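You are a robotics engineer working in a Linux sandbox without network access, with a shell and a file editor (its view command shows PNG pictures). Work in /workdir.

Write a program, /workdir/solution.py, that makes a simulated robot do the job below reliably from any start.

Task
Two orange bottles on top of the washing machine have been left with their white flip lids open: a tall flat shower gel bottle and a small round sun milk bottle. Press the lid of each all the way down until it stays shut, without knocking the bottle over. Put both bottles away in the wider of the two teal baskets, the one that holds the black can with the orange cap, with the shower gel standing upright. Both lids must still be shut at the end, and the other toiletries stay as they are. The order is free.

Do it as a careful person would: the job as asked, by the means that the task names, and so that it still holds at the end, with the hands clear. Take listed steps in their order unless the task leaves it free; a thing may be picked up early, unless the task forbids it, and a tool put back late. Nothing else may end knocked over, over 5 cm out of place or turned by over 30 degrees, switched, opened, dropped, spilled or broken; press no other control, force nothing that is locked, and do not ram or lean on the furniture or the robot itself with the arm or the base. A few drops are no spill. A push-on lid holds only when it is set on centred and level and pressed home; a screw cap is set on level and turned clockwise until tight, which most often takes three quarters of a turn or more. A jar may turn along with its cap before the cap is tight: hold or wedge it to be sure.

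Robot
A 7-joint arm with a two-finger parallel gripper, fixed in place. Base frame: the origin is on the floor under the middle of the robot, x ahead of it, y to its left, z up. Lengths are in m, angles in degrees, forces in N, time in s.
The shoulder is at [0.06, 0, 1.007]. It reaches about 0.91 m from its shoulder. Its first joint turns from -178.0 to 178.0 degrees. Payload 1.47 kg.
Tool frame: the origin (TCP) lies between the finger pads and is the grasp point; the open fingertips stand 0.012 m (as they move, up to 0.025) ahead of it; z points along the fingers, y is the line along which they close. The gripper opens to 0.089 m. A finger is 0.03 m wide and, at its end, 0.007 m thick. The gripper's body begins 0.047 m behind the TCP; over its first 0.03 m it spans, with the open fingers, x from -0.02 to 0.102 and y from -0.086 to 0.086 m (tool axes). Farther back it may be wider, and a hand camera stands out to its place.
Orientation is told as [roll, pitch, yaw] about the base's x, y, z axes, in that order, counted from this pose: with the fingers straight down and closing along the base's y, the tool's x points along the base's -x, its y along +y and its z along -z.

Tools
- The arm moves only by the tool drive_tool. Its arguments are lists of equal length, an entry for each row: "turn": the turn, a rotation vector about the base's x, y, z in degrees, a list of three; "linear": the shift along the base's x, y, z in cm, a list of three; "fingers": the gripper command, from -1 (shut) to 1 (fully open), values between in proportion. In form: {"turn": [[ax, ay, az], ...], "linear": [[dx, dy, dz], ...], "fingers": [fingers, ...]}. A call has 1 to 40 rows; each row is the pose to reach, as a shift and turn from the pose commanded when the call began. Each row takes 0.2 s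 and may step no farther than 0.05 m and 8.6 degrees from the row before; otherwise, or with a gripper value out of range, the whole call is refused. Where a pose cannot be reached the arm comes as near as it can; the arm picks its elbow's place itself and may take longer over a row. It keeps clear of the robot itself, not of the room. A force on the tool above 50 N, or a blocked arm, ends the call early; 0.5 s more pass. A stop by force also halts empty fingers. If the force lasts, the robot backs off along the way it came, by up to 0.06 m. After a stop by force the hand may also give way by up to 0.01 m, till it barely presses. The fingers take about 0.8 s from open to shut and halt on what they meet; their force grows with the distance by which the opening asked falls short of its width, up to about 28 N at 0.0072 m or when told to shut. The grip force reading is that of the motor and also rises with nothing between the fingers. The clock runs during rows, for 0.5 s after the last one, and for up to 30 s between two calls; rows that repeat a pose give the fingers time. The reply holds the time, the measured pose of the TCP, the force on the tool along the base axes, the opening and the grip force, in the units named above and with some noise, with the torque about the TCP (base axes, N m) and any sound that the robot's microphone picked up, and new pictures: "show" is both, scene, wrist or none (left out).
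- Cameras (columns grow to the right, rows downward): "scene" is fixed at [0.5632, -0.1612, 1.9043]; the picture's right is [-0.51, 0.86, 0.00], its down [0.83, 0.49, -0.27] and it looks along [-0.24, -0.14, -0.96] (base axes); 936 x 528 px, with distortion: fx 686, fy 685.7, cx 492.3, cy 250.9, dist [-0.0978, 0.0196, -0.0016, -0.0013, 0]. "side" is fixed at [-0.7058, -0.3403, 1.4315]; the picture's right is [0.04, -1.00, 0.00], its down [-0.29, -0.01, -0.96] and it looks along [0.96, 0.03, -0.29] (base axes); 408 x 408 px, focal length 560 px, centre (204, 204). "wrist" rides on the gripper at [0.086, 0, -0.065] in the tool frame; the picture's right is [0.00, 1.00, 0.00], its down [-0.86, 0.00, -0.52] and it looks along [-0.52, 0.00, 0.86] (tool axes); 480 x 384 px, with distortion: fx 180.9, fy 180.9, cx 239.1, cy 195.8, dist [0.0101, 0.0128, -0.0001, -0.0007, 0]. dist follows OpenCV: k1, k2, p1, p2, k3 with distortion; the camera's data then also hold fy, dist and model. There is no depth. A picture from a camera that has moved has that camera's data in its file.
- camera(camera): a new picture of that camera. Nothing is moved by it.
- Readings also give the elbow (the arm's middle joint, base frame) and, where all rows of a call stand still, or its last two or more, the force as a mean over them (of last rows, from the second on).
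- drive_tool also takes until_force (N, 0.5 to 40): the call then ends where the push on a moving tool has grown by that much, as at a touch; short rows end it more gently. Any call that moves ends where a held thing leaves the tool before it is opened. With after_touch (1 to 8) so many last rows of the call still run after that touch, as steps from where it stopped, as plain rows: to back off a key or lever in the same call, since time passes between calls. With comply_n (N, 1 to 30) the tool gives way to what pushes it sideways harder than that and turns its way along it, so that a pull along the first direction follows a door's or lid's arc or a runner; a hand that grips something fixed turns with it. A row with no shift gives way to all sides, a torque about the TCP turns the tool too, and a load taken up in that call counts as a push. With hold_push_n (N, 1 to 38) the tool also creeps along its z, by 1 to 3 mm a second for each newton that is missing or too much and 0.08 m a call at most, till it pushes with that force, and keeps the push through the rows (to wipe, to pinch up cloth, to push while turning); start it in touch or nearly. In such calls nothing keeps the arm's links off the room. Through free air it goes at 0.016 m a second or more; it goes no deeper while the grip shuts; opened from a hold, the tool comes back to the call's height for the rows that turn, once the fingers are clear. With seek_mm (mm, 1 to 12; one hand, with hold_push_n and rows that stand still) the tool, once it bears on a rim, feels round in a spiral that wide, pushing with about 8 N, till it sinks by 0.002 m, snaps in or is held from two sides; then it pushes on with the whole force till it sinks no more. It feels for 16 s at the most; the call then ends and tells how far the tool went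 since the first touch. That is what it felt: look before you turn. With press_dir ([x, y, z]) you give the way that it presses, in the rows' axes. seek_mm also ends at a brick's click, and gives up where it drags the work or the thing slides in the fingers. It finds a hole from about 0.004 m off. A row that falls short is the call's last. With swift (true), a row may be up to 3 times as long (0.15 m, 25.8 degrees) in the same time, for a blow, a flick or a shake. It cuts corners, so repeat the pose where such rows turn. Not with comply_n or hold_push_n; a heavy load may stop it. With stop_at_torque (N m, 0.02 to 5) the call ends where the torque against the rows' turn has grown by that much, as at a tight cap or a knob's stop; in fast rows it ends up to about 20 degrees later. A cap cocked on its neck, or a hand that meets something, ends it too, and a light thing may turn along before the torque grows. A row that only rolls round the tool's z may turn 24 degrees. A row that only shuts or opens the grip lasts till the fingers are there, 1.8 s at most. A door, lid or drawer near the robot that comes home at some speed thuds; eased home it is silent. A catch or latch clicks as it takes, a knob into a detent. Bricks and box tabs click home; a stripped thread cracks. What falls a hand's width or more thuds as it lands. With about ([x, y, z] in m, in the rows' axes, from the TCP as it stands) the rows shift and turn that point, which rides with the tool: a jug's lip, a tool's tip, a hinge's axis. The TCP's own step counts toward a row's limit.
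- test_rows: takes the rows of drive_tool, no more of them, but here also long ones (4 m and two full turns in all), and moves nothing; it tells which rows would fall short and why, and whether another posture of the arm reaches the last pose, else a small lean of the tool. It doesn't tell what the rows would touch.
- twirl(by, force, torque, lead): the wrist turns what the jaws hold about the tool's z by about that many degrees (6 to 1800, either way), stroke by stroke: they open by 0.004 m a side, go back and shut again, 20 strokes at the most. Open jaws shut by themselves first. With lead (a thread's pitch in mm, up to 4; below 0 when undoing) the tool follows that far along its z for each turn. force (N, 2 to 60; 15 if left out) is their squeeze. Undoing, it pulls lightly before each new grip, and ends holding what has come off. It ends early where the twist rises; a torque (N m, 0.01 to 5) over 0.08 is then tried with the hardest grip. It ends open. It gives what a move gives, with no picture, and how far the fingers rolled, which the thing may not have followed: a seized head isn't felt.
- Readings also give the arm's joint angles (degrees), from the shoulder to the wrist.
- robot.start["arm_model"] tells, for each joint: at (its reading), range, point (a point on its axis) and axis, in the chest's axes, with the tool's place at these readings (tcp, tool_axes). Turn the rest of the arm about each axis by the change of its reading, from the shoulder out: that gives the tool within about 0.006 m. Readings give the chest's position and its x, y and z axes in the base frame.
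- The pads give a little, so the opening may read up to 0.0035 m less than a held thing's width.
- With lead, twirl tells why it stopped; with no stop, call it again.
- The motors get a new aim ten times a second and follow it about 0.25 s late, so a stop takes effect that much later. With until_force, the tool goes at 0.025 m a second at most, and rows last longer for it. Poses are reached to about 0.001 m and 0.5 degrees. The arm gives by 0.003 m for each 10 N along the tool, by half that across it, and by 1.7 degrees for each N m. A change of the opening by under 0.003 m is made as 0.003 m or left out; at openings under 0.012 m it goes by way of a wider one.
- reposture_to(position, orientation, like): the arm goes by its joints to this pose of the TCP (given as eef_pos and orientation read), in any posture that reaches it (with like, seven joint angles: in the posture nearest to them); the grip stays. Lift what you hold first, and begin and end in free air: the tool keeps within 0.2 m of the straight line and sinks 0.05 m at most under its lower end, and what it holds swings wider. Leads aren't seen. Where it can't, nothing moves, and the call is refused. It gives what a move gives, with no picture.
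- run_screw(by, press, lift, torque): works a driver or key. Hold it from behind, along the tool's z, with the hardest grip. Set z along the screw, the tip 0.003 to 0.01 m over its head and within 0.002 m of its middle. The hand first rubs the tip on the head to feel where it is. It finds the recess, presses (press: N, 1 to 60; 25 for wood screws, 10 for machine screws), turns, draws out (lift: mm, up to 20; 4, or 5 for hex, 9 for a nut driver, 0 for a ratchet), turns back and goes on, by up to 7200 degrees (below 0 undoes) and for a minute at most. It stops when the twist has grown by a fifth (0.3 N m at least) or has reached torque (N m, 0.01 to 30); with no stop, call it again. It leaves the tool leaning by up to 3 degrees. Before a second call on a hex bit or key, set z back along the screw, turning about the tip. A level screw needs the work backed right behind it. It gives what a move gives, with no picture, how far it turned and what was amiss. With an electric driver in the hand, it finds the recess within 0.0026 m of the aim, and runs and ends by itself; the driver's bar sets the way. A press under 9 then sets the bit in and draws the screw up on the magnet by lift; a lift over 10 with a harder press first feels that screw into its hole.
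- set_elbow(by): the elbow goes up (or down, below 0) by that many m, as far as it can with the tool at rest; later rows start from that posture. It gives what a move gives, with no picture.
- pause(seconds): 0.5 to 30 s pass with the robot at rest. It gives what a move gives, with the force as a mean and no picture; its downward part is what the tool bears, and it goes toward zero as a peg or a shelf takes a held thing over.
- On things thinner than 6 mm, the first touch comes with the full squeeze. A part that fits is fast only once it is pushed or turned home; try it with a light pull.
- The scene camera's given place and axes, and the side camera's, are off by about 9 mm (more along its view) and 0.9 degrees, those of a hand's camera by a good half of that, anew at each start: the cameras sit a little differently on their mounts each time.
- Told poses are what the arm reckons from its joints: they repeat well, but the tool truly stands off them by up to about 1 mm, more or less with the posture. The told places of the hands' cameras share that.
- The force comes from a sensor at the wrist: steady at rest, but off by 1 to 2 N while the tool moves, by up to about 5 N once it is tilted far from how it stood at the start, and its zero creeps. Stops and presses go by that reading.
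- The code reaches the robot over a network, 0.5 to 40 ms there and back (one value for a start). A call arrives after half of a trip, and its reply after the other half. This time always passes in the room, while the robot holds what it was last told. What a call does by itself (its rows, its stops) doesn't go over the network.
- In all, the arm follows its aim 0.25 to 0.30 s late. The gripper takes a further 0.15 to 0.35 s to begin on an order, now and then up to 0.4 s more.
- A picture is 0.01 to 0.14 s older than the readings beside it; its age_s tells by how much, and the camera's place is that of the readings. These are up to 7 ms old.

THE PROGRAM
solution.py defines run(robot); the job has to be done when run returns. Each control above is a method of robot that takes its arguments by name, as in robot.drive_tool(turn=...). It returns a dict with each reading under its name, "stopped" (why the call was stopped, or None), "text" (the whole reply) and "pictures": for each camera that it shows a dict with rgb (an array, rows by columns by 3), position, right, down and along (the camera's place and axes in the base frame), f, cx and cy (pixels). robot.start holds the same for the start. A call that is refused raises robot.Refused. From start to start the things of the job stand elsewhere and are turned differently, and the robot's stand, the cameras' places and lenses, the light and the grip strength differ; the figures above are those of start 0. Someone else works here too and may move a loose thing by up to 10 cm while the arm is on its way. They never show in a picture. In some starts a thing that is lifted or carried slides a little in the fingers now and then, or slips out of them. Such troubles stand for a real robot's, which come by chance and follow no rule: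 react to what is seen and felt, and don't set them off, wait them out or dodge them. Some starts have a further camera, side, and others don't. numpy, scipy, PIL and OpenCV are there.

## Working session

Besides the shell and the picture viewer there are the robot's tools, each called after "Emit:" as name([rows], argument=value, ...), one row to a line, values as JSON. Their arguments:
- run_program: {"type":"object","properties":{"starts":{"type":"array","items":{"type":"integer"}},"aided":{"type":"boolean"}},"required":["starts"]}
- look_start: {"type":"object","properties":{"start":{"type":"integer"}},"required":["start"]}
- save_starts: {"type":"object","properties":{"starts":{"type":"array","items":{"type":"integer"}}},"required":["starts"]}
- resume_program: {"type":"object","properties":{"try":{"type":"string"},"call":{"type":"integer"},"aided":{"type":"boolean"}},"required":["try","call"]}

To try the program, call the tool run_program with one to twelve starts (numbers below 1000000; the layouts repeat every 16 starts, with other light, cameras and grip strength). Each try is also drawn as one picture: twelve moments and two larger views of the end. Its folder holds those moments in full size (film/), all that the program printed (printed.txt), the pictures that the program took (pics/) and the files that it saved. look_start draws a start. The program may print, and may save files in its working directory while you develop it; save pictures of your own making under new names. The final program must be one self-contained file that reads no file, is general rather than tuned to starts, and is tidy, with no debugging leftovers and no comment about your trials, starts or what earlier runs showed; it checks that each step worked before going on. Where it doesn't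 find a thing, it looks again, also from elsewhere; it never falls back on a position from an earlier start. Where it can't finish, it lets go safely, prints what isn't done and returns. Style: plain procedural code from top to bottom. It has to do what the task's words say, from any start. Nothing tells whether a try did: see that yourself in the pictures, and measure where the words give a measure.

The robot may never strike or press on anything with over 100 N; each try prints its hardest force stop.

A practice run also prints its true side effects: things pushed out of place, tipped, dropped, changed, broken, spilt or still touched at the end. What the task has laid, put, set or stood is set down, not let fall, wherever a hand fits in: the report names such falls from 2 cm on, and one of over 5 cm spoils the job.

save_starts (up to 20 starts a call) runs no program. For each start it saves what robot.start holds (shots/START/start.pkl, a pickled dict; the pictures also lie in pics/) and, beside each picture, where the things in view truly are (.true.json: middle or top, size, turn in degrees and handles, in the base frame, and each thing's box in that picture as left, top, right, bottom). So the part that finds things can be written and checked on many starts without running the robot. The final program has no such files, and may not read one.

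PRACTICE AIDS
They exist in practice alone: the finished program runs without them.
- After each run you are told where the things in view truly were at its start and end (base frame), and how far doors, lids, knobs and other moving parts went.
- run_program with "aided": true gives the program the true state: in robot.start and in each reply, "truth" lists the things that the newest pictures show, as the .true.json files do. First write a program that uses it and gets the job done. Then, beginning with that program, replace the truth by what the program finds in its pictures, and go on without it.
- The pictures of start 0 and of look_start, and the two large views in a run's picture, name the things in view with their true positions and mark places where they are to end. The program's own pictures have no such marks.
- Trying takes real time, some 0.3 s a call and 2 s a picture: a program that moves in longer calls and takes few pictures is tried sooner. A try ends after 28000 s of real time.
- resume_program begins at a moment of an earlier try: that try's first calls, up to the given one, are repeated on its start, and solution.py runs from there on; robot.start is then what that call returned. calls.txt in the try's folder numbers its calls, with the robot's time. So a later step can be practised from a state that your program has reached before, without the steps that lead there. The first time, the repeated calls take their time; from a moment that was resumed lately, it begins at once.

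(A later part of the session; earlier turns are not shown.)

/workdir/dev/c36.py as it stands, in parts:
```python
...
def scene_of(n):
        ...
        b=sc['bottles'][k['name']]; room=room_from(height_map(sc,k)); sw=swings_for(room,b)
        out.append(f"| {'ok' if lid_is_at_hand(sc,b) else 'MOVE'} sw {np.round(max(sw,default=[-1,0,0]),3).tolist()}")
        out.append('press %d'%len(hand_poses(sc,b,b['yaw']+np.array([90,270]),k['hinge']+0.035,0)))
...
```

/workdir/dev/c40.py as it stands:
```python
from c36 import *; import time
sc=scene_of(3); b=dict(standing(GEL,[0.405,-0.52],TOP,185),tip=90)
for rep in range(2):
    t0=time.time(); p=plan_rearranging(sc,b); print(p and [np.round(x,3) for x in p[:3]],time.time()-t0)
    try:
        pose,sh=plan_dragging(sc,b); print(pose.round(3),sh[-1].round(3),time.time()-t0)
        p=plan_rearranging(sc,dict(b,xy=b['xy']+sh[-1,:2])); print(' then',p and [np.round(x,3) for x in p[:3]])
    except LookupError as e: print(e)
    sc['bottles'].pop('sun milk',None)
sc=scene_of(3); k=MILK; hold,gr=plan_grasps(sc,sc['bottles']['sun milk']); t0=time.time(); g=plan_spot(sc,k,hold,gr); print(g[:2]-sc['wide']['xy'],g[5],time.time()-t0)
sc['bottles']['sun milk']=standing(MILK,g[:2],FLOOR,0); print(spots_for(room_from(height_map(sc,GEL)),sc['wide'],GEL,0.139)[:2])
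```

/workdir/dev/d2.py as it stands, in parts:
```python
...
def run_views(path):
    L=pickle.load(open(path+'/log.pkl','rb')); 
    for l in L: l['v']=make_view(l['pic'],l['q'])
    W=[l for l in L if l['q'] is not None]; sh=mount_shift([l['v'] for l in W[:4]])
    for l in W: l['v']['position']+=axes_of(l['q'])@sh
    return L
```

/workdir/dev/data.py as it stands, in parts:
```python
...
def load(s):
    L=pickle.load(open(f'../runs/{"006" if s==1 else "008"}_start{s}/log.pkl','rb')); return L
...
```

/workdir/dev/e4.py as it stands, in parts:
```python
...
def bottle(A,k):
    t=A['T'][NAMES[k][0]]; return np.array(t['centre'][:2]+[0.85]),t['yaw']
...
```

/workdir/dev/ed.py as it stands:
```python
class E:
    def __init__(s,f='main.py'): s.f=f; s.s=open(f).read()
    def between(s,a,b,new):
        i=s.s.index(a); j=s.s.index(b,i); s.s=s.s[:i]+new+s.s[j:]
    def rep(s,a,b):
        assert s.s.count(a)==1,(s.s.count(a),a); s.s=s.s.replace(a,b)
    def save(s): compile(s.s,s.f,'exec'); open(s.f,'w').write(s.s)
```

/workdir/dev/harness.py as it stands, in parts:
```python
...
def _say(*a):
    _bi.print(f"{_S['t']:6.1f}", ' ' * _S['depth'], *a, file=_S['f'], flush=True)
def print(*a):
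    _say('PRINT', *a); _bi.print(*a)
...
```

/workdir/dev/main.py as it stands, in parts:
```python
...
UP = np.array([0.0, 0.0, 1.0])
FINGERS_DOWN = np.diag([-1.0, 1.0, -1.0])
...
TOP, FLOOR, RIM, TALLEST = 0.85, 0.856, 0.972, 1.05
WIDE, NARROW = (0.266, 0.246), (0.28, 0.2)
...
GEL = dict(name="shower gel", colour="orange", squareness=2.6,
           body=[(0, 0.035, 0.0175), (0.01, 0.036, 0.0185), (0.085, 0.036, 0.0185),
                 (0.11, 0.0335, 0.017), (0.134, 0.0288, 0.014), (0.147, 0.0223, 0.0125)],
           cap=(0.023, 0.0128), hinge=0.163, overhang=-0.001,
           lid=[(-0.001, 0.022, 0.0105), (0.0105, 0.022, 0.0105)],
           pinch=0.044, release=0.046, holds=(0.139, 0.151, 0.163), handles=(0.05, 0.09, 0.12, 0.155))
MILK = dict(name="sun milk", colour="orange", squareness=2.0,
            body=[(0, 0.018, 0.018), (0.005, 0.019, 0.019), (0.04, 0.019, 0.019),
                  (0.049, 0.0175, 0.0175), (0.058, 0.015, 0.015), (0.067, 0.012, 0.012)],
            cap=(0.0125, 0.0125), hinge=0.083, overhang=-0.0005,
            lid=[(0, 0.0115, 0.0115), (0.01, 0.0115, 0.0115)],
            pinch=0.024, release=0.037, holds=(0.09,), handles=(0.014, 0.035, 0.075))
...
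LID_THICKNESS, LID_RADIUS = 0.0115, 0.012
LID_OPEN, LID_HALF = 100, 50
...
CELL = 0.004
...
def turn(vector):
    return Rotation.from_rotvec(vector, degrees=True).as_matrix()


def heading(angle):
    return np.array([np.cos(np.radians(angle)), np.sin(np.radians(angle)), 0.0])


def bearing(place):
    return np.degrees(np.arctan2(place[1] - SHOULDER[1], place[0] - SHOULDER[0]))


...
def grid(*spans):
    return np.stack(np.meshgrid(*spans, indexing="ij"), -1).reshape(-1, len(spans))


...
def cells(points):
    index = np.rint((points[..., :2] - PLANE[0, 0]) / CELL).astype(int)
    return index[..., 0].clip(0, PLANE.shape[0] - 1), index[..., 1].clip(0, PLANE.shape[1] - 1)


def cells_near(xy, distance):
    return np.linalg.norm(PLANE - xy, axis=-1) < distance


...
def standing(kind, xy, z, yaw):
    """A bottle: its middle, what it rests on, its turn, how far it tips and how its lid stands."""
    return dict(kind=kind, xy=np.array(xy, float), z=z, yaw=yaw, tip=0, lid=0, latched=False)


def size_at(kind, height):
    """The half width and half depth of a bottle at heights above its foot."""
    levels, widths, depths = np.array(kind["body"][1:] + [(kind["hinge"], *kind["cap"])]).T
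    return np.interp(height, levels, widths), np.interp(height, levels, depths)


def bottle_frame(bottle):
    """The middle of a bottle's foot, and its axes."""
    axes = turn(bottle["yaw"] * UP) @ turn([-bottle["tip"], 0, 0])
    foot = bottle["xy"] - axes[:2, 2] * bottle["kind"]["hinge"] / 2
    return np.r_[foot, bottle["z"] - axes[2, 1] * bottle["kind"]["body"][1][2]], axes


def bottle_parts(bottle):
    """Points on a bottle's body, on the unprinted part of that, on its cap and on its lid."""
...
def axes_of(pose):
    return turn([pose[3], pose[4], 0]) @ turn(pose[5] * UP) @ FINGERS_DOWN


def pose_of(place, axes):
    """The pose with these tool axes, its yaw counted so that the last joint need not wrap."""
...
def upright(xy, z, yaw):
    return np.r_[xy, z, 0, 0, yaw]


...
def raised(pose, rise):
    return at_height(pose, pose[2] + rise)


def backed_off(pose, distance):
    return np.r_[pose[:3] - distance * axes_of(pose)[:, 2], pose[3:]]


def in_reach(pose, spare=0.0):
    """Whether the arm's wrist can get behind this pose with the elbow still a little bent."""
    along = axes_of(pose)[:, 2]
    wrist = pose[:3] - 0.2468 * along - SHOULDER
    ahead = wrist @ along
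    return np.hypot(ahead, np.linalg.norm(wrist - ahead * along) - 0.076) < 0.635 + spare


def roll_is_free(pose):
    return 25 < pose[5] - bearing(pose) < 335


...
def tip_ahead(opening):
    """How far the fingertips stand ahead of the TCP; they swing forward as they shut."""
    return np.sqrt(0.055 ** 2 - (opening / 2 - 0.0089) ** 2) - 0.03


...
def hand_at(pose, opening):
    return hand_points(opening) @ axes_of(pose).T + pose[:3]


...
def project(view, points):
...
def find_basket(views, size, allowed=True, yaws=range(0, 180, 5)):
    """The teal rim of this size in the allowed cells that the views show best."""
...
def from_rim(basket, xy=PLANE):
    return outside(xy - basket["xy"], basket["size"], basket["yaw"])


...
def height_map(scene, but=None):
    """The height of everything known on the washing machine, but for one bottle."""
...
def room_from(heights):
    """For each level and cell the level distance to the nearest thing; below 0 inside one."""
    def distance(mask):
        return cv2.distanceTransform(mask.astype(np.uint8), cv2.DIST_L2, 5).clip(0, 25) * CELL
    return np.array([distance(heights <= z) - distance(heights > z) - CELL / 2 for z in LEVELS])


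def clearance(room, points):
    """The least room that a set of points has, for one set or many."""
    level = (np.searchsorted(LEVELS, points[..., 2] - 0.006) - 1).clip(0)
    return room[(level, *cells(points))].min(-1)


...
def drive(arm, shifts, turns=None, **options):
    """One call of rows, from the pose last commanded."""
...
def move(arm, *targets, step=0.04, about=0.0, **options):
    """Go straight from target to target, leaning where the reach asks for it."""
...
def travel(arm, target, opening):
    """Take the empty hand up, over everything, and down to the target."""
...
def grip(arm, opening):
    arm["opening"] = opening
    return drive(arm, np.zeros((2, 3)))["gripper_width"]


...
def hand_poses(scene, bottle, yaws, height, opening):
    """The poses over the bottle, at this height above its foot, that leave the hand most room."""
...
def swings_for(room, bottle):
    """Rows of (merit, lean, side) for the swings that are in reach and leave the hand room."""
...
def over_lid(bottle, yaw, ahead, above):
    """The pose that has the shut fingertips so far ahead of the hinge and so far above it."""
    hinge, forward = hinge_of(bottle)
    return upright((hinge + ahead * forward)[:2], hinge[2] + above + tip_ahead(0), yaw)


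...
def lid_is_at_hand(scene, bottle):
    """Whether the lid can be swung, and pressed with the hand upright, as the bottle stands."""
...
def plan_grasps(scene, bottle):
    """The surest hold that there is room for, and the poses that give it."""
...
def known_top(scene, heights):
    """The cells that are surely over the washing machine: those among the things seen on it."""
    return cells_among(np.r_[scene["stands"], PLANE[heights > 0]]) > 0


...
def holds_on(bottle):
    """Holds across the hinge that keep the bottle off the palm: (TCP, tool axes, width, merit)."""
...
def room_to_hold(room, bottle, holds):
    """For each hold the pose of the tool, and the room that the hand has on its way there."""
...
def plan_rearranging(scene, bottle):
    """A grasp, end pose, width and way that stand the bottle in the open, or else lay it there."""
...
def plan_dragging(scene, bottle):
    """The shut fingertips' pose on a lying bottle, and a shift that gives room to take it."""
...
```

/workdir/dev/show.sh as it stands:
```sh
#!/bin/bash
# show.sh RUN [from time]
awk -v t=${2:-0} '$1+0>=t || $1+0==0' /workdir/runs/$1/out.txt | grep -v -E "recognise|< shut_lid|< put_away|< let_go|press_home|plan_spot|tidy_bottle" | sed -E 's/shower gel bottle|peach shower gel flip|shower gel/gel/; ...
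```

```bash
cd /workdir/dev; ls ../runs | tail -5; ./show.sh 015_start19 150
```

```text
014_start20
014_start21
015_start19
015_start20
015_start21
 154.7 < feel_lid 0.0114 
 205.4 < find_bottle <milk [ 0.3231 -0.5213] yaw 378 lid 100 tip 0 z 0.85 like 0.83 ERR [0.1 0.7] yaw 1 tilt 0> cpu 6
 225.7 TRUTH lid milk lid 49.5
 235.7 TRUTH lid milk lid 13.5
 237.9 TRUTH lid milk lid 8.6
 237.9 < feel_lid 0.0144 
 252.1 TRUTH lid milk lid 3.1
 254.7 TRUTH lid milk lid 0.0
 254.7 call drive_tool ['heard: click'] [0.3242, -0.5254, 0.9798] [0.2, 0.1, 0.3] 0.0
 257.0 < feel_lid 0.0116 
 268.9 way [(322, -522, 960), (347, -471, 960), (371, -420, 1043), (395, -369, 1110), (411, -315, 1110), (420, -259, 1110), (429, -203, 1117), (439, -148, 1117), (448, -9
 279.9 took 0.0241 0.0236
 283.4 TRUTH moved milk [0.324, -0.525, 0.891] -> [0.386, -0.399, 0.892] 13.0 2
 283.4 call drive_tool stopped in row 15: the held thing left the tool; the command ['heard: thud'] [0.392, -0.3749, 1.0859] [-0.1, 0, 0.1] 0.0
 283.4 PRINT Trouble with the milk: it slipped out of the fingers.
 297.9 < find_bottle <milk [ 0.3845 -0.3991] yaw 378 lid 0 tip 0 z 0.85 like 0.79 ERR [-0.5 0.9] yaw 5 tilt 0> 
 306.9 < feel_lid 0.0115 
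 322.6 PRINT No way to go on with the milk: there is no room for the hand around it.
 342.5 < find_bottle <milk [ 0.3846 -0.3997] yaw 378 lid 0 tip 0 z 0.85 like 0.78 ERR [-0.4 0.3] yaw 5 tilt 0> 
 351.4 < feel_lid 0.0117 
 367.0 PRINT No way to go on with the milk: there is no room for the hand around it.
 387.2 < find_bottle <milk [ 0.3845 -0.3997] yaw 378 lid 0 tip 0 z 0.85 like 0.79 ERR [-0.5 0.3] yaw 5 tilt 0> 
 396.3 < feel_lid 0.0115 
 411.6 PRINT No way to go on with the milk: there is no room for the hand around it.
 429.3 PRINT Not done: the milk is not shut and put away.
 429.3 END joints [109.6 42.9 56.7 136.3 38.5 113.8 150.6]
```

View /workdir/runs/015_start19/film.png

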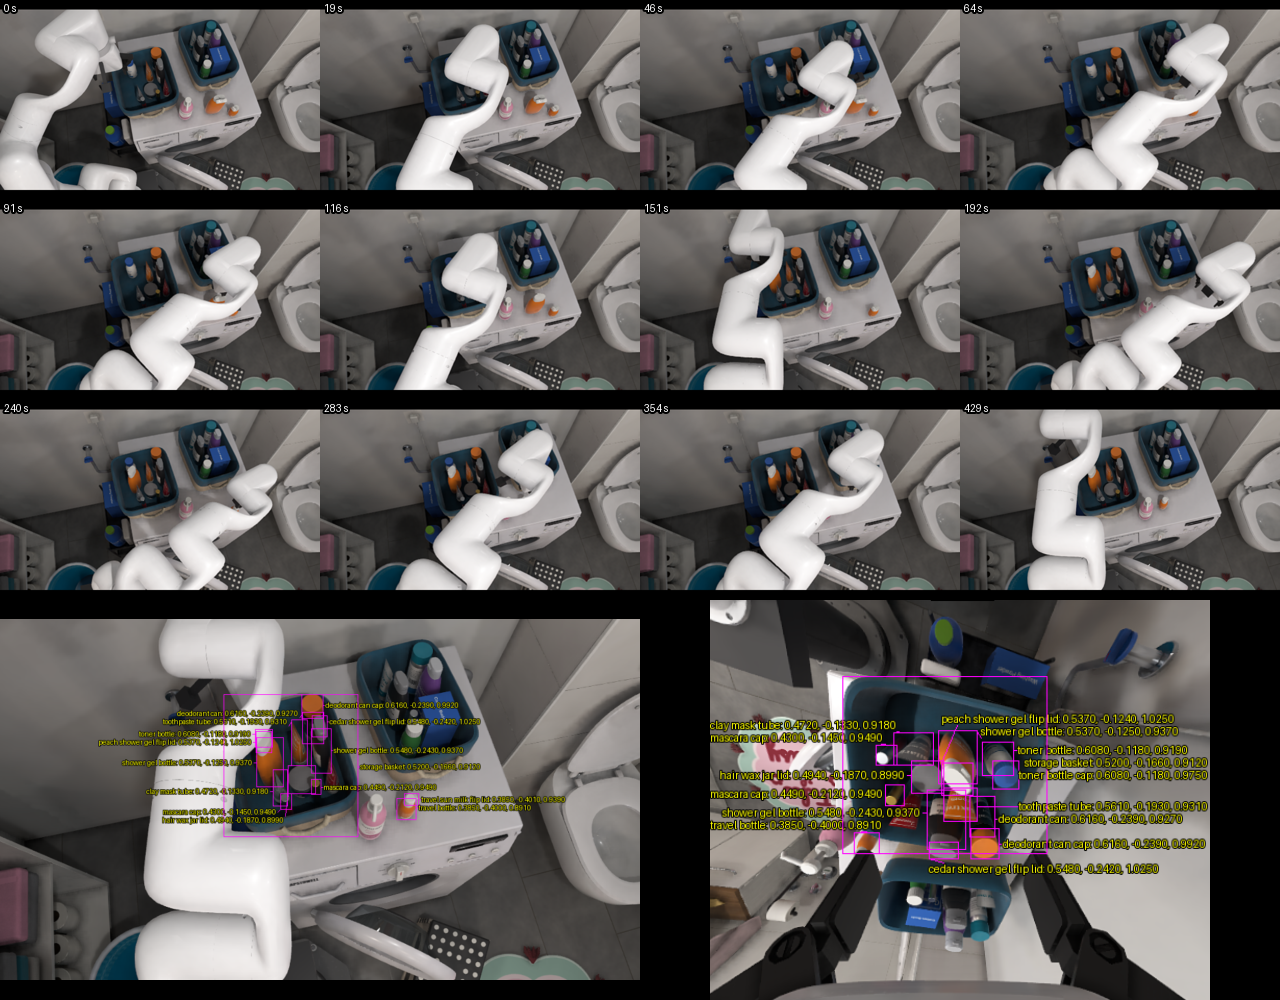

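```bash
cd /workdir/dev; cat d2.py | head -40; cat > c42.py <<'EOF'
from d2 import *
L=run_views('../runs/015_start19')
V=[l for l in L if 283<l['t']<300]
print([(round(l['t']),l['by'][-3:]) for l in V])
ims=[cv2.resize(l['v']['rgb'][...,::-1],None,fx=1.5,fy=1.5) for l in V[:4]]
cv2.imwrite('tmp.png',np.vstack([np.hstack(ims[:2]),np.hstack(ims[2:4])]))
T=L[-1]['truth']
for k,t in T.items():
    c=t.get('centre',t.get('top'))
    if c[1]<-0.33 and c[2]>0.85: print(k,c,t.get('size'),t.get('yaw'))
EOF
python c42.py
```

```text
import pickle,glob,itertools
from main import *
NAMES={'shower gel':'shower gel bottle','sun milk':'travel bottle','lotion':'lotion bottle'}
LIDS={'shower gel':'peach shower gel flip lid','sun milk':'travel sun milk flip lid'}
def run_views(path):
    L=pickle.load(open(path+'/log.pkl','rb')); 
    for l in L: l['v']=make_view(l['pic'],l['q'])
    W=[l for l in L if l['q'] is not None]; sh=mount_shift([l['v'] for l in W[:4]])
    for l in W: l['v']['position']+=axes_of(l['q'])@sh
    return L
[(288, ['look_around', 'look_from', 'look']), (291, ['look_around', 'look_from', 'look']), (294, ['look_around', 'look_from', 'look']), (298, ['look_around', 'look_from', 'look'])]
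travel sun milk flip lid [0.385, -0.401, 0.939] None None
travel bottle [0.385, -0.4, 0.891] [0.038, 0.038, 0.082] 13.0
cotton bud box [0.558, -0.508, 0.921] [0.075, 0.075, 0.13] -179.0
volume conditioner flip lid [0.638, -0.515, 1.03] None None
conditioner bottle [0.638, -0.515, 0.939] [0.064, 0.042, 0.167] -179.0
```

View /workdir/dev/tmp.png

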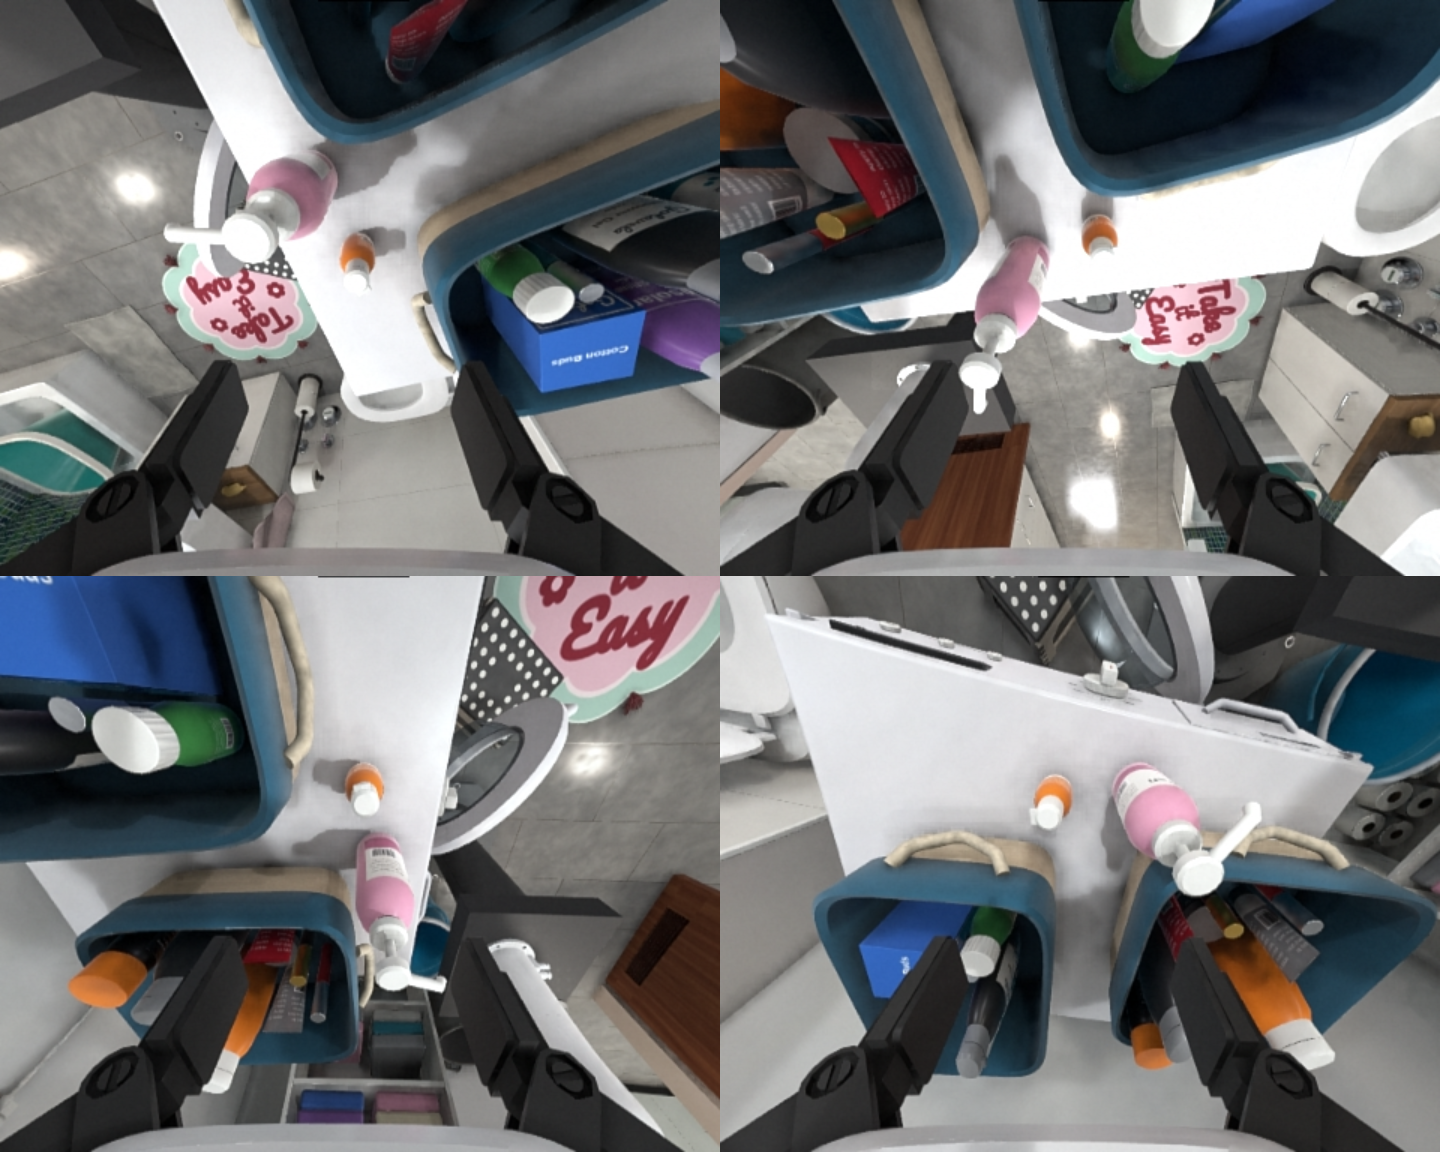

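```bash
cd /workdir/dev; cat > c43.py <<'EOF'
import json,glob,numpy as np
out={}
for n in range(16):
    T=[]
    for f in glob.glob(f'../shots/{n}/pics/*.true.json'):
        d=json.load(open(f)); T+=d if isinstance(d,list) else d.get('things',d)
    lot=[t for t in T if t['name']=='lotion bottle']
    if not lot: continue
    c=np.array(lot[0]['centre'][:2])+[0.157,0.147]
    for t in T:
        p=np.array(t.get('centre',t.get('top')))
        if p[2]>0.85 and p[1]-c[1]<-0.17 and p[0]-c[0]>-0.07 and 'travel' not in t['name'] and 'peach' not in t['name']:
            out.setdefault((t['name'],*np.round(p[:2]-c-[0.075,-0.3],2)),(np.round(p[:2]-c-[0.075,-0.3],3),p[2],t.get('size'),t.get('yaw')))
seen=set()
for k,v in sorted(out.items()):
    if (k[0],v[1]) in seen: continue
    seen.add((k[0],v[1])); print(k[0],*v)
EOF
python c43.py
```

```text
toner bottle cap [-0.068  0.022] 0.975 [0.034, 0.034, 0.022] 162.0
```

```bash
cd /workdir/dev; cp main.py main_v3.py; cat > c44.py <<'EOF'
# triangulate handle and check the narrow basket's estimate against wrist views
from d2 import *
import sys
for run in ['015_start19','015_start20','015_start21']:
    L=run_views('../runs/'+run)
    far=[l['v'] for l in L if l['q'] is None][:1]; S=[l['v'] for l in L if 'survey_basket' in l['by']][:6]
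    w0=find_basket(far,WIDE); n0=find_basket(far,NARROW,from_rim(w0)>0.07)
    w=find_basket(S,WIDE,cells_near(w0['xy'],0.15)); n0xy=n0['xy']+w['xy']-w0['xy']
    V=[l['v'] for l in L if 'look_around' in l['by']][:4]
    n=find_basket(V,NARROW,cells_near(n0xy,0.05),range(-5,15)); n2=find_basket(S+V,NARROW,cells_near(n0xy,0.05),range(-5,15))
    print(run,(n0xy-w['xy']).round(4),n0['yaw'],round(n0['score'],2),'| around',(n['xy']-w['xy']).round(4),n['yaw'],round(n['score'],2),'| all',(n2['xy']-w['xy']).round(4),n2['yaw'],round(n2['score'],2))
    if run.endswith('19'):
        V=[l for l in L if 283<l['t']<300]; ims=[]
        for l in V:
            v=l['v']; im=cv2.resize(v['rgb'][...,::-1],None,fx=1.5,fy=1.5)
            for B in (w,n2):
              A=turn(B['yaw']*UP)[:2,:2]
              for z,col in ((RIM,(0,0,255)),(0.94,(0,255,0))):
                for out in (0,0.02):
                  P=np.array([np.r_[B['xy']+A@[-B['size'][0]/2-out,y],z] for y in np.linspace(-0.055,0.055,8)])
                  for p in project(v,P): cv2.circle(im,tuple(((p+.5)*1.5).astype(int).tolist()),2,col,-1)
            ims.append(im)
        cv2.imwrite('tmp.png',np.vstack([np.hstack([ims[0],ims[1]]),np.hstack(ims[2:4])])[::,:])
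EOF
python c44.py
```

```text
015_start19 [ 0.0761 -0.3018] 5 0.49 | around [ 0.0657 -0.3094] -1 0.29 | all [ 0.0629 -0.292 ] 10 0.28
015_start20 [ 0.0731 -0.2953] 5 0.66 | around [ 0.0523 -0.2922] 14 0.14 | all [ 0.0606 -0.2908] 9 0.21
015_start21 [ 0.0773 -0.2981] 5 0.75 | around [ 0.0551 -0.2939] 14 0.23 | all [ 0.053 -0.289] 14 0.25
```

```bash
cd /workdir/dev; cat > e50.py <<'EOF'
from ed import E
e=E()
e.rep('''            heights[from_rim(basket) < 0.01] = TALLEST
''','''            heights[from_rim(basket) < 0.004] = RIM
            heights[from_rim(basket) < -0.018] = TALLEST
''')
e.rep('''(basket["size"][0] + 0.06, 0.11), basket["yaw"])''','''(basket["size"][0] + 0.05, 0.12), basket["yaw"])''')
e.save()
EOF
python e50.py; cat > c45.py <<'EOF'
# where is the handle?  triangulate by its beige colour
from d2 import *
L=run_views('../runs/015_start19')
S=[l['v'] for l in L if 'survey_basket' in l['by']][:6]; w=find_basket(S,WIDE,cells_near(np.array([0.52,-0.166]),0.05),range(0,9))
n=dict(xy=w['xy']+[0.075,-0.3],yaw=5,size=NARROW)
V=[l for l in L if 283<l['t']<300]; ims=[]
for l in V[:1]+V[2:4]+[l for l in L if 20<l['t']<60 and 'look_around' in l['by']][:1]:
    v=l['v']; im=cv2.resize(v['rgb'][...,::-1],None,fx=3,fy=3)
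    B=n; A=turn(B['yaw']*UP)[:2,:2]
    for z,col in ((RIM,(0,0,255)),(0.94,(0,200,0))):
        for out in (0,0.02):
            P=np.array([np.r_[B['xy']+A@[-B['size'][0]/2-out,y],z] for y in np.linspace(-0.05,0.05,6)])
            for p in project(v,P): cv2.circle(im,tuple(((p+.5)*3).astype(int).tolist()),3,col,-1)
    c=((project(v,np.r_[B['xy']+A@[-0.15,0],0.95])+.5)*3).astype(int); c=np.clip(c,250,[1440-250,1152-250])
    ims.append(im[c[1]-250:c[1]+250,c[0]-250:c[0]+250])
cv2.imwrite('tmp.png',np.vstack([np.hstack(ims[:2]),np.hstack(ims[2:4])]))
EOF
python c45.py
```

```text
(no output)
```

View /workdir/dev/tmp.png

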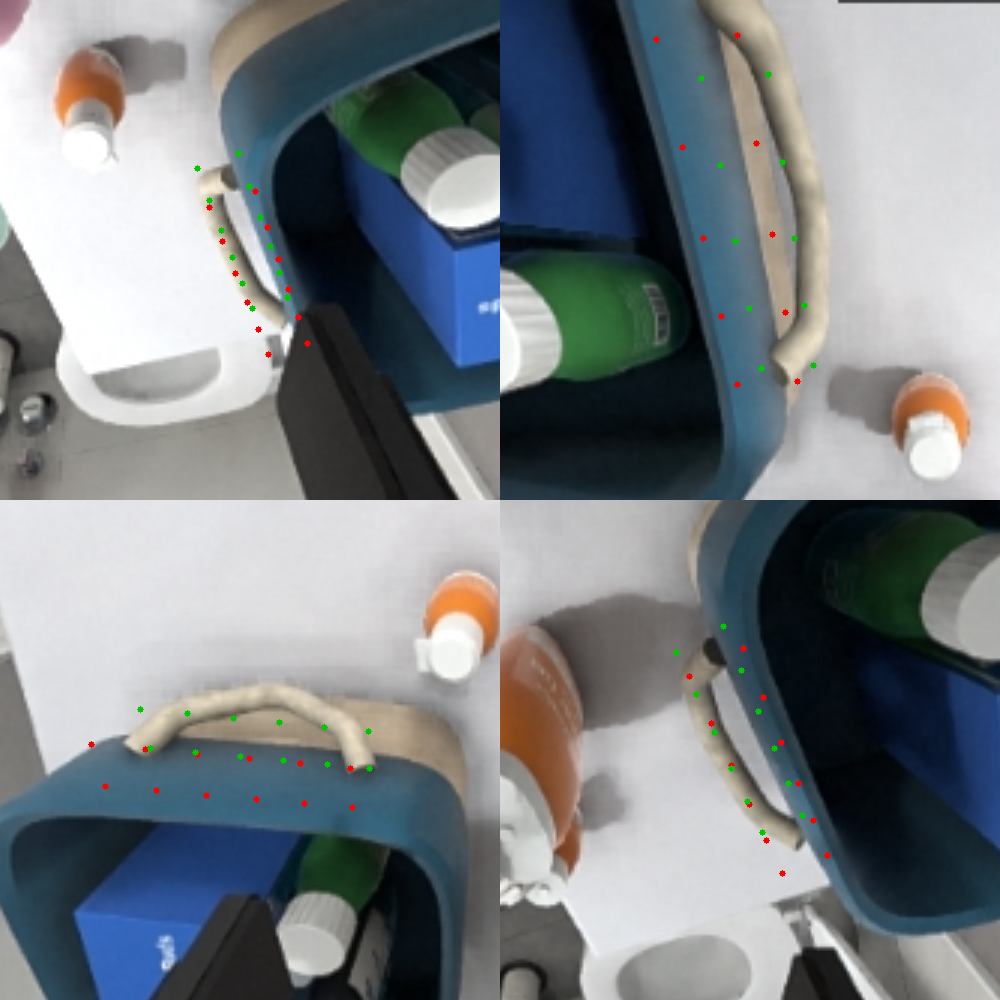

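```bash
cd /workdir/dev; cat > e51.py <<'EOF'
from ed import E
e=E()
e.rep('''        heights = np.maximum(heights, (handles < 0) * RIM)
''','''        heights = np.maximum(heights, (handles < 0) * (RIM - 0.022))
''')
e.rep('''            heights[from_rim(basket) < 0.004] = RIM
            heights[from_rim(basket) < -0.018] = TALLEST
''','''            heights[from_rim(basket) < 0.002] = RIM
            heights[from_rim(basket) < -0.022] = TALLEST
''')
e.rep('''import cv2
import numpy as np
''','''from functools import lru_cache

import cv2
import numpy as np
''')
e.rep('''def hand_points(opening):''','''@lru_cache
def hand_points(opening):''')
e.between('def lid_is_at_hand','def shut_lid','''def press_poses(scene, bottle):
    """The poses from which the shut fingertips can bear on the lid."""
    yaws = bottle["yaw"] + np.arange(90, 450, 180 if bottle["lid"] else 15)
    return hand_poses(scene, bottle, yaws, bottle["kind"]["hinge"] + 0.035, 0)


''')
e.rep('''    yaws = bottle["yaw"] + np.arange(90, 450, 180 if bottle["lid"] else 15)
    poses = hand_poses(scene, bottle, yaws, kind["hinge"] + 0.035, 0)
    if not poses:
''','''    poses = press_poses(scene, bottle)
    if not poses:
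''')
e.rep('''    """The surest hold that there is room for, and the poses that give it."""''',
      '''    """The surest hold that there is room for, and the poses that give it; none if there is none."""''')
e.rep('''        if grasps:
            return hold, grasps
    raise LookupError("there is no room for the hand around it")
''','''        if grasps:
            break
    return hold, grasps
''')
e.rep('''    hold, grasps = plan_grasps(scene, bottle)
    goal =''','''    hold, grasps = plan_grasps(scene, bottle)
    if not grasps:
        raise LookupError("there is no room for the hand around it")
    goal =''')
e.rep('''def open_place(scene, heights):''','''# ---------------------------------------------------------------- a bottle that is not at hand

def is_at_hand(scene, bottle):
    """Whether a bottle stands so that its lid can be swung and pressed, and that it can be taken."""
    if bottle["tip"] > 0 or not press_poses(scene, bottle):
        return False
    if not bottle["latched"] and not in_reach(over_lid(bottle, 0, 0.016, LID_THICKNESS)):
        return False
    room = room_from(height_map(scene, bottle["kind"]))
    if bottle["lid"] == LID_OPEN and not swings_for(room, bottle):
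        return False
    return is_placed(scene, bottle) or bool(plan_grasps(scene, bottle)[1])


def is_placed(scene, bottle):
    """Whether a bottle is in the basket because it was set down there."""
    return bottle["z"] == FLOOR and bottle["kind"]["name"] in scene["placed"]


def open_place(scene, heights):''')
e.between('def holds_on','def room_to_hold','''def holds_on(bottle):
    """Holds that keep the bottle off the palm, in its own axes: (TCP, tool axes, width, merit)."""
    kind, holds = bottle["kind"], []
    points = np.concatenate(bottle_parts(dict(bottle, xy=np.zeros(2), z=0, yaw=0, tip=0)))
    spins, slants = [0], range(0, 151, 15)
    if bottle["tip"] == bottle["lid"] == 0:
        spins, slants = range(0, 360, 90 if kind is GEL else 30), range(0, 61, 15)
    for handle, spin, slant, flip in grid(kind["handles"], spins, slants, [90, 270]):
        width = 2 * size_at(kind, handle)[int(spin % 180 > 0)]
        axes = turn(spin * UP) @ turn([slant, 0, 0]) @ turn(flip * UP) @ FINGERS_DOWN
        tcp = handle * UP + (0.007 - tip_ahead(width)) * axes[:, 2]
        if ((points - tcp) @ axes[:, 2]).min() > -0.044:
            off_middle = abs(handle / kind["hinge"] - 0.45) * np.sin(np.radians(slant))
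            holds.append((tcp, axes, width, -0.01 * off_middle - 5e-5 * abs(slant - 45)))
    return holds


''')
e.rep('''        if bottle["tip"] == 0:
            merit +=''','''        if bottle["tip"] == 0 and bottle["lid"] == LID_OPEN:
            merit +=''')
e.between('def plan_dragging','def rearrange','''def plan_dragging(scene, bottle):
    """The shut fingertips' pose on a lying bottle, and a shift that gives room to take it."""
    kind, (foot, axes) = bottle["kind"], bottle_frame(bottle)
    heights, body = height_map(scene, kind), np.concatenate(bottle_parts(bottle))
    room, holds = room_from(heights), holds_on(bottle)
    beyond = ndimage.distance_transform_edt(~known_top(scene, heights)) * CELL
    touch = foot + 0.4 * kind["hinge"] * axes[:, 2] + size_at(kind, 0)[1] * UP
    # A round bottle would roll away from a hand that leans on it or drags it sideways.
    leans = grid([0, -15, 15, -30, 30], [0, -15, 15, -30, 30] if kind is GEL else [0])
    ways = bottle["yaw"] + np.arange(90, 450, 20 if kind is GEL else 180)
    poses = [backed_off(np.r_[touch, lean, bearing(touch) + roll], tip_ahead(0))
             for lean in leans @ turn(bottle["yaw"] * UP)[:2, :2].T for roll in range(30, 331, 15)]
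    poses = np.array([pose for pose in poses if in_reach(pose)]).reshape(-1, 6)
    hands = np.array([hand_at(pose, 0) for pose in poses]).reshape(len(poses), 1, -1, 3)
    wanted, options = np.minimum(clearance(room, body) + 0.002 * np.arange(-1, 7), 0.006), []
    for way, length in grid(ways, [0.025, 0.05, 0.075, 0.1]):
        shifts = np.outer(np.linspace(0, length, 8), heading(way))
        gaps, moved = clearance(room, body + shifts[:, None]), bottle["xy"] + shifts[-1, :2]
        if (gaps >= wanted).all() and beyond[cells(moved)] < 0.01:
            free = clearance(room, hands + shifts[:, None]).min(1).clip(None, 0.008)
            merit = max(room_to_hold(room, dict(bottle, xy=moved), holds)[1].max(), 0)
            best = np.argmax(free - 5e-5 * np.hypot(poses[:, 3], poses[:, 4]))
            if free[best] > 0:
                options.append((merit + 0.2 * (gaps[-1] - gaps[0]), poses[best], shifts))
    merit, pose, shifts = max(options, key=lambda option: option[0], default=(0, None, None))
    if merit < 0.002:
        raise LookupError("it is where the hand cannot take it")
    return pose, shifts


def drag(arm, scene, bottle):
    """Bear on a lying bottle with the shut fingertips and draw it away from its neighbours."""
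    pose, shifts = plan_dragging(scene, bottle)
    travel(arm, raised(pose, 0.025), 0)
    if not move(arm, raised(pose, -0.012), about=tip_ahead(0), until_force=3):
        raise RuntimeError("it was not under the fingertips")
    drive(arm, np.r_[np.zeros((6, 3)), np.linspace(0, shifts[-1], 16)],
          hold_push_n=8, press_dir=[0, 0, -1])
    drive(arm, np.outer([0.005, 0.01, 0.03], UP))
    scene["bottles"][bottle["kind"]["name"]]["xy"] = bottle["xy"] + shifts[-1, :2]


''')
e.rep('''            if bottle["tip"] > 0 or not lid_is_at_hand(scene, bottle):''','''            if not is_at_hand(scene, bottle):''')
e.rep('''            if bottle["z"] == TOP or kind["name"] not in scene["placed"]:''','''            if not is_placed(scene, bottle):''')
e.save()
EOF
python e51.py; sed -i 's/lid_is_at_hand/is_at_hand/' c36.py; python c40.py; cat > c46.py <<'EOF'
# coverage of landing places
from c36 import *; import time,sys
kind=dict(gel=GEL,milk=MILK)[sys.argv[1]]; tip=int(sys.argv[2]); N=int(sys.argv[3]); rng=np.random.default_rng(1); res=[]
t0=time.time()
while len(res)<N:
    n=int(rng.integers(16)); sc=scene_of(n); c=sc['wide']['xy']
    if kind is MILK: sc['bottles']['shower gel']=standing(GEL,c+[0.02,0.04],FLOOR,146)
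    xy=c+[rng.uniform(-0.23,-0.02),rng.uniform(-0.42,-0.13)]
    b=dict(standing(kind,xy,TOP,rng.uniform(0,360)),tip=tip,latched=True)
    h=height_map(sc,kind); h[(h>0)&(h<RIM-0.01)&(tip>0)]=0
    if clearance(room_from(h),np.concatenate(bottle_parts(b)))<-0.003: continue
    out=''
    for step in range(4):
        if is_at_hand(sc,b): out+='H'; break
        p=plan_rearranging(sc,b)
        if p is not None:
            out+='R'+('s' if abs((axes_of(p[1])@axes_of(p[0]).T@bottle_frame(b)[1])[2,2])>0.9 else 'l'); break
        if not tip: out+='X'; break
        try: pose,sh=plan_dragging(sc,b); b['xy']=b['xy']+sh[-1,:2]; out+='D'
        except LookupError: out+='X'; break
    res.append(out)
    if 'X' in out or out.endswith('D'): print(n,(xy-c).round(3),round(b['yaw']),out)
from collections import Counter
print(sys.argv[1:],Counter(res),round(time.time()-t0))
EOF
(python c46.py milk 0 50; python c46.py gel 90 40) > o1.txt 2>&1 & (python c46.py gel 0 40; python c46.py milk 90 50) > o2.txt 2>&1; wait; cat o1.txt o2.txt
```

```text
None 0.7230589389801025
[  0.404  -0.504   0.911   0.      0.    -10.705] [-0.041 -0.029  0.   ] 1.3238036632537842
 then [array([ 0.365, -0.56 ,  0.879, 14.943,  1.307, 95.   ]), array([  0.345,  -0.42 ,   0.943,  -0.   , -75.   , 180.   ]), np.float64(0.071)]
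[array([  0.411,  -0.593,   0.885,   0.   ,  -0.   , 275.   ]), array([  0.34 ,  -0.585,   0.885,   0.   ,  -0.   , 270.   ]), np.float64(0.045)] 0.7750732898712158
[ 0.404 -0.504  0.911  0.     0.     4.295] [-0.075  0.007  0.   ] 1.9846606254577637
 then [array([ 0.332, -0.527,  0.878, 29.886,  2.615, 95.   ]), array([  0.335,  -0.504,   0.946, -51.962, -30.   , 120.   ]), np.float64(0.071)]
[-0.028  0.074] 255.15702962654194 2.1266534328460693
[[ 9.99999978e-03  5.40000000e-01 -1.04000000e-01  2.55157030e+02]
 [ 9.20000020e-03  5.40000000e-01 -1.04000000e-01  2.65157030e+02]]
11 [-0.096 -0.187] 347 X
9 [-0.107 -0.176] 262 X
4 [-0.093 -0.244] 12 X
['milk', '0', '50'] Counter({'H': 37, 'Rs': 10, 'X': 3}) 55
4 [-0.187 -0.344] 270 X
14 [-0.12  -0.377] 347 X
15 [-0.096 -0.407] 25 X
15 [-0.126 -0.269] 172 X
['gel', '90', '40'] Counter({'Rs': 23, 'Rl': 9, 'X': 4, 'DRs': 3, 'DRl': 1}) 60
['gel', '0', '40'] Counter({'H': 37, 'Rs': 3}) 36
1 [-0.135 -0.381] 145 X
11 [-0.096 -0.187] 347 X
4 [-0.116 -0.363] 359 X
1 [-0.124 -0.192] 106 X
15 [-0.099 -0.219] 188 X
1 [-0.119 -0.243] 12 X
['milk', '90', '50'] Counter({'Rs': 25, 'Rl': 17, 'X': 6, 'DRl': 1, 'DRs': 1}) 60
```

```bash
cd /workdir/dev; cat > e52.py <<'EOF'
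from ed import E
e=E()
e.rep('''    poses = np.array([pose for pose in poses if in_reach(pose)]).reshape(-1, 6)
    hands = np.array([hand_at(pose, 0) for pose in poses]).reshape(len(poses), 1, -1, 3)
''','''    merits = np.array([-5e-5 * np.hypot(*pose[3:5]) if in_reach(pose) else -1 for pose in poses])
    hands = np.array([[hand_at(pose, 0)] for pose in poses])
''')
e.rep('''            best = np.argmax(free - 5e-5 * np.hypot(poses[:, 3], poses[:, 4]))
            if free[best] > 0:
''','''            best = np.argmax(free + merits)
            if free[best] > 0 and in_reach(poses[best]):
''')
e.save()
EOF
python e52.py; cat > topple.py <<'EOF'

# ======== test only: the bottle is tipped and let go low over the top, to practise the recovery
_move = move
def move(arm, *targets, **k):
    load = arm['load']
    if load and _tb.extract_stack()[-2].name == 'put_away':
        name = 'gel' if load['about'] > 0.12 else 'milk'
        rng = _S.setdefault('rng', np.random.default_rng(int(abs(sum(arm['robot'].start['joint angles'])) * 10) + SEED))
        if DROPS[name] > 0:
            DROPS[name] -= 1
            sc = _S['scene']; kind = GEL if name == 'gel' else MILK; room = room_from(height_map(sc, kind)); c = sc['wide']['xy']
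            g = load['grasp']; b0 = sc['bottles'][kind['name']]
            for _ in range(3000):
                xy = g[:2] + rng.uniform(-0.07, 0.07, 2); dy = rng.uniform(-70, 70); side = rng.choice([0, 180])
                b = dict(b0, xy=xy, yaw=b0['yaw'] + dy, lid=0)
                fall = b['yaw'] + 90 + side if kind is GEL else rng.uniform(0, 360)
                lying = dict(b, xy=xy + heading(fall)[:2] * (kind['hinge'] / 2 + 0.015), yaw=fall - 90, tip=90)
                P = np.concatenate(bottle_parts(lying))
                q = upright(xy, g[2] + 0.008, g[5] + dy); R = turn(np.cross(UP, heading(fall)) * 30); foot = q[:3] - load['about'] * UP
                q2 = pose_of(foot + R @ (load['about'] * UP) + 0.004 * UP, R @ axes_of(q))
                ok = all(clearance(room, np.r_[hand_at(p, 0.06), np.concatenate(bottle_parts(dict(b, xy=p[:2])))]) > 0.004 for p in np.linspace(g, q, 6)[2:])
                if ok and clearance(room, P) > 0.004 and P[:, 0].min() > c[0] - 0.235 and P[:, 1].min() > c[1] - 0.47 and clearance(room, hand_at(q2, 0.06)) > 0.004 and roll_is_free(q) and in_reach(q2): break
            else: _say('NO TOPPLE'); return _move(arm, *targets, **k)
            _move(arm, raised(g, 0.008), q); _move(arm, (q + q2) / 2, q2)
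            _say('TOPPLE', name, xy.round(3), round(fall))
            grip(arm, arm['now']['gripper_width'] + 0.012); drive(arm, np.outer([0.02, 0.04, 0.07], UP)); grip(arm, 0)
            raise RuntimeError('it slipped out of the fingers')
    return _move(arm, *targets, **k)
_put_away = put_away
def put_away(arm, scene, bottle):
    _S['scene'] = scene; return _put_away(arm, scene, bottle)
EOF
(cat main.py harness.py topple.py; echo "DROPS=dict(gel=1,milk=1); SEED=0") > ../solution.py
```

```text
(no output)
```

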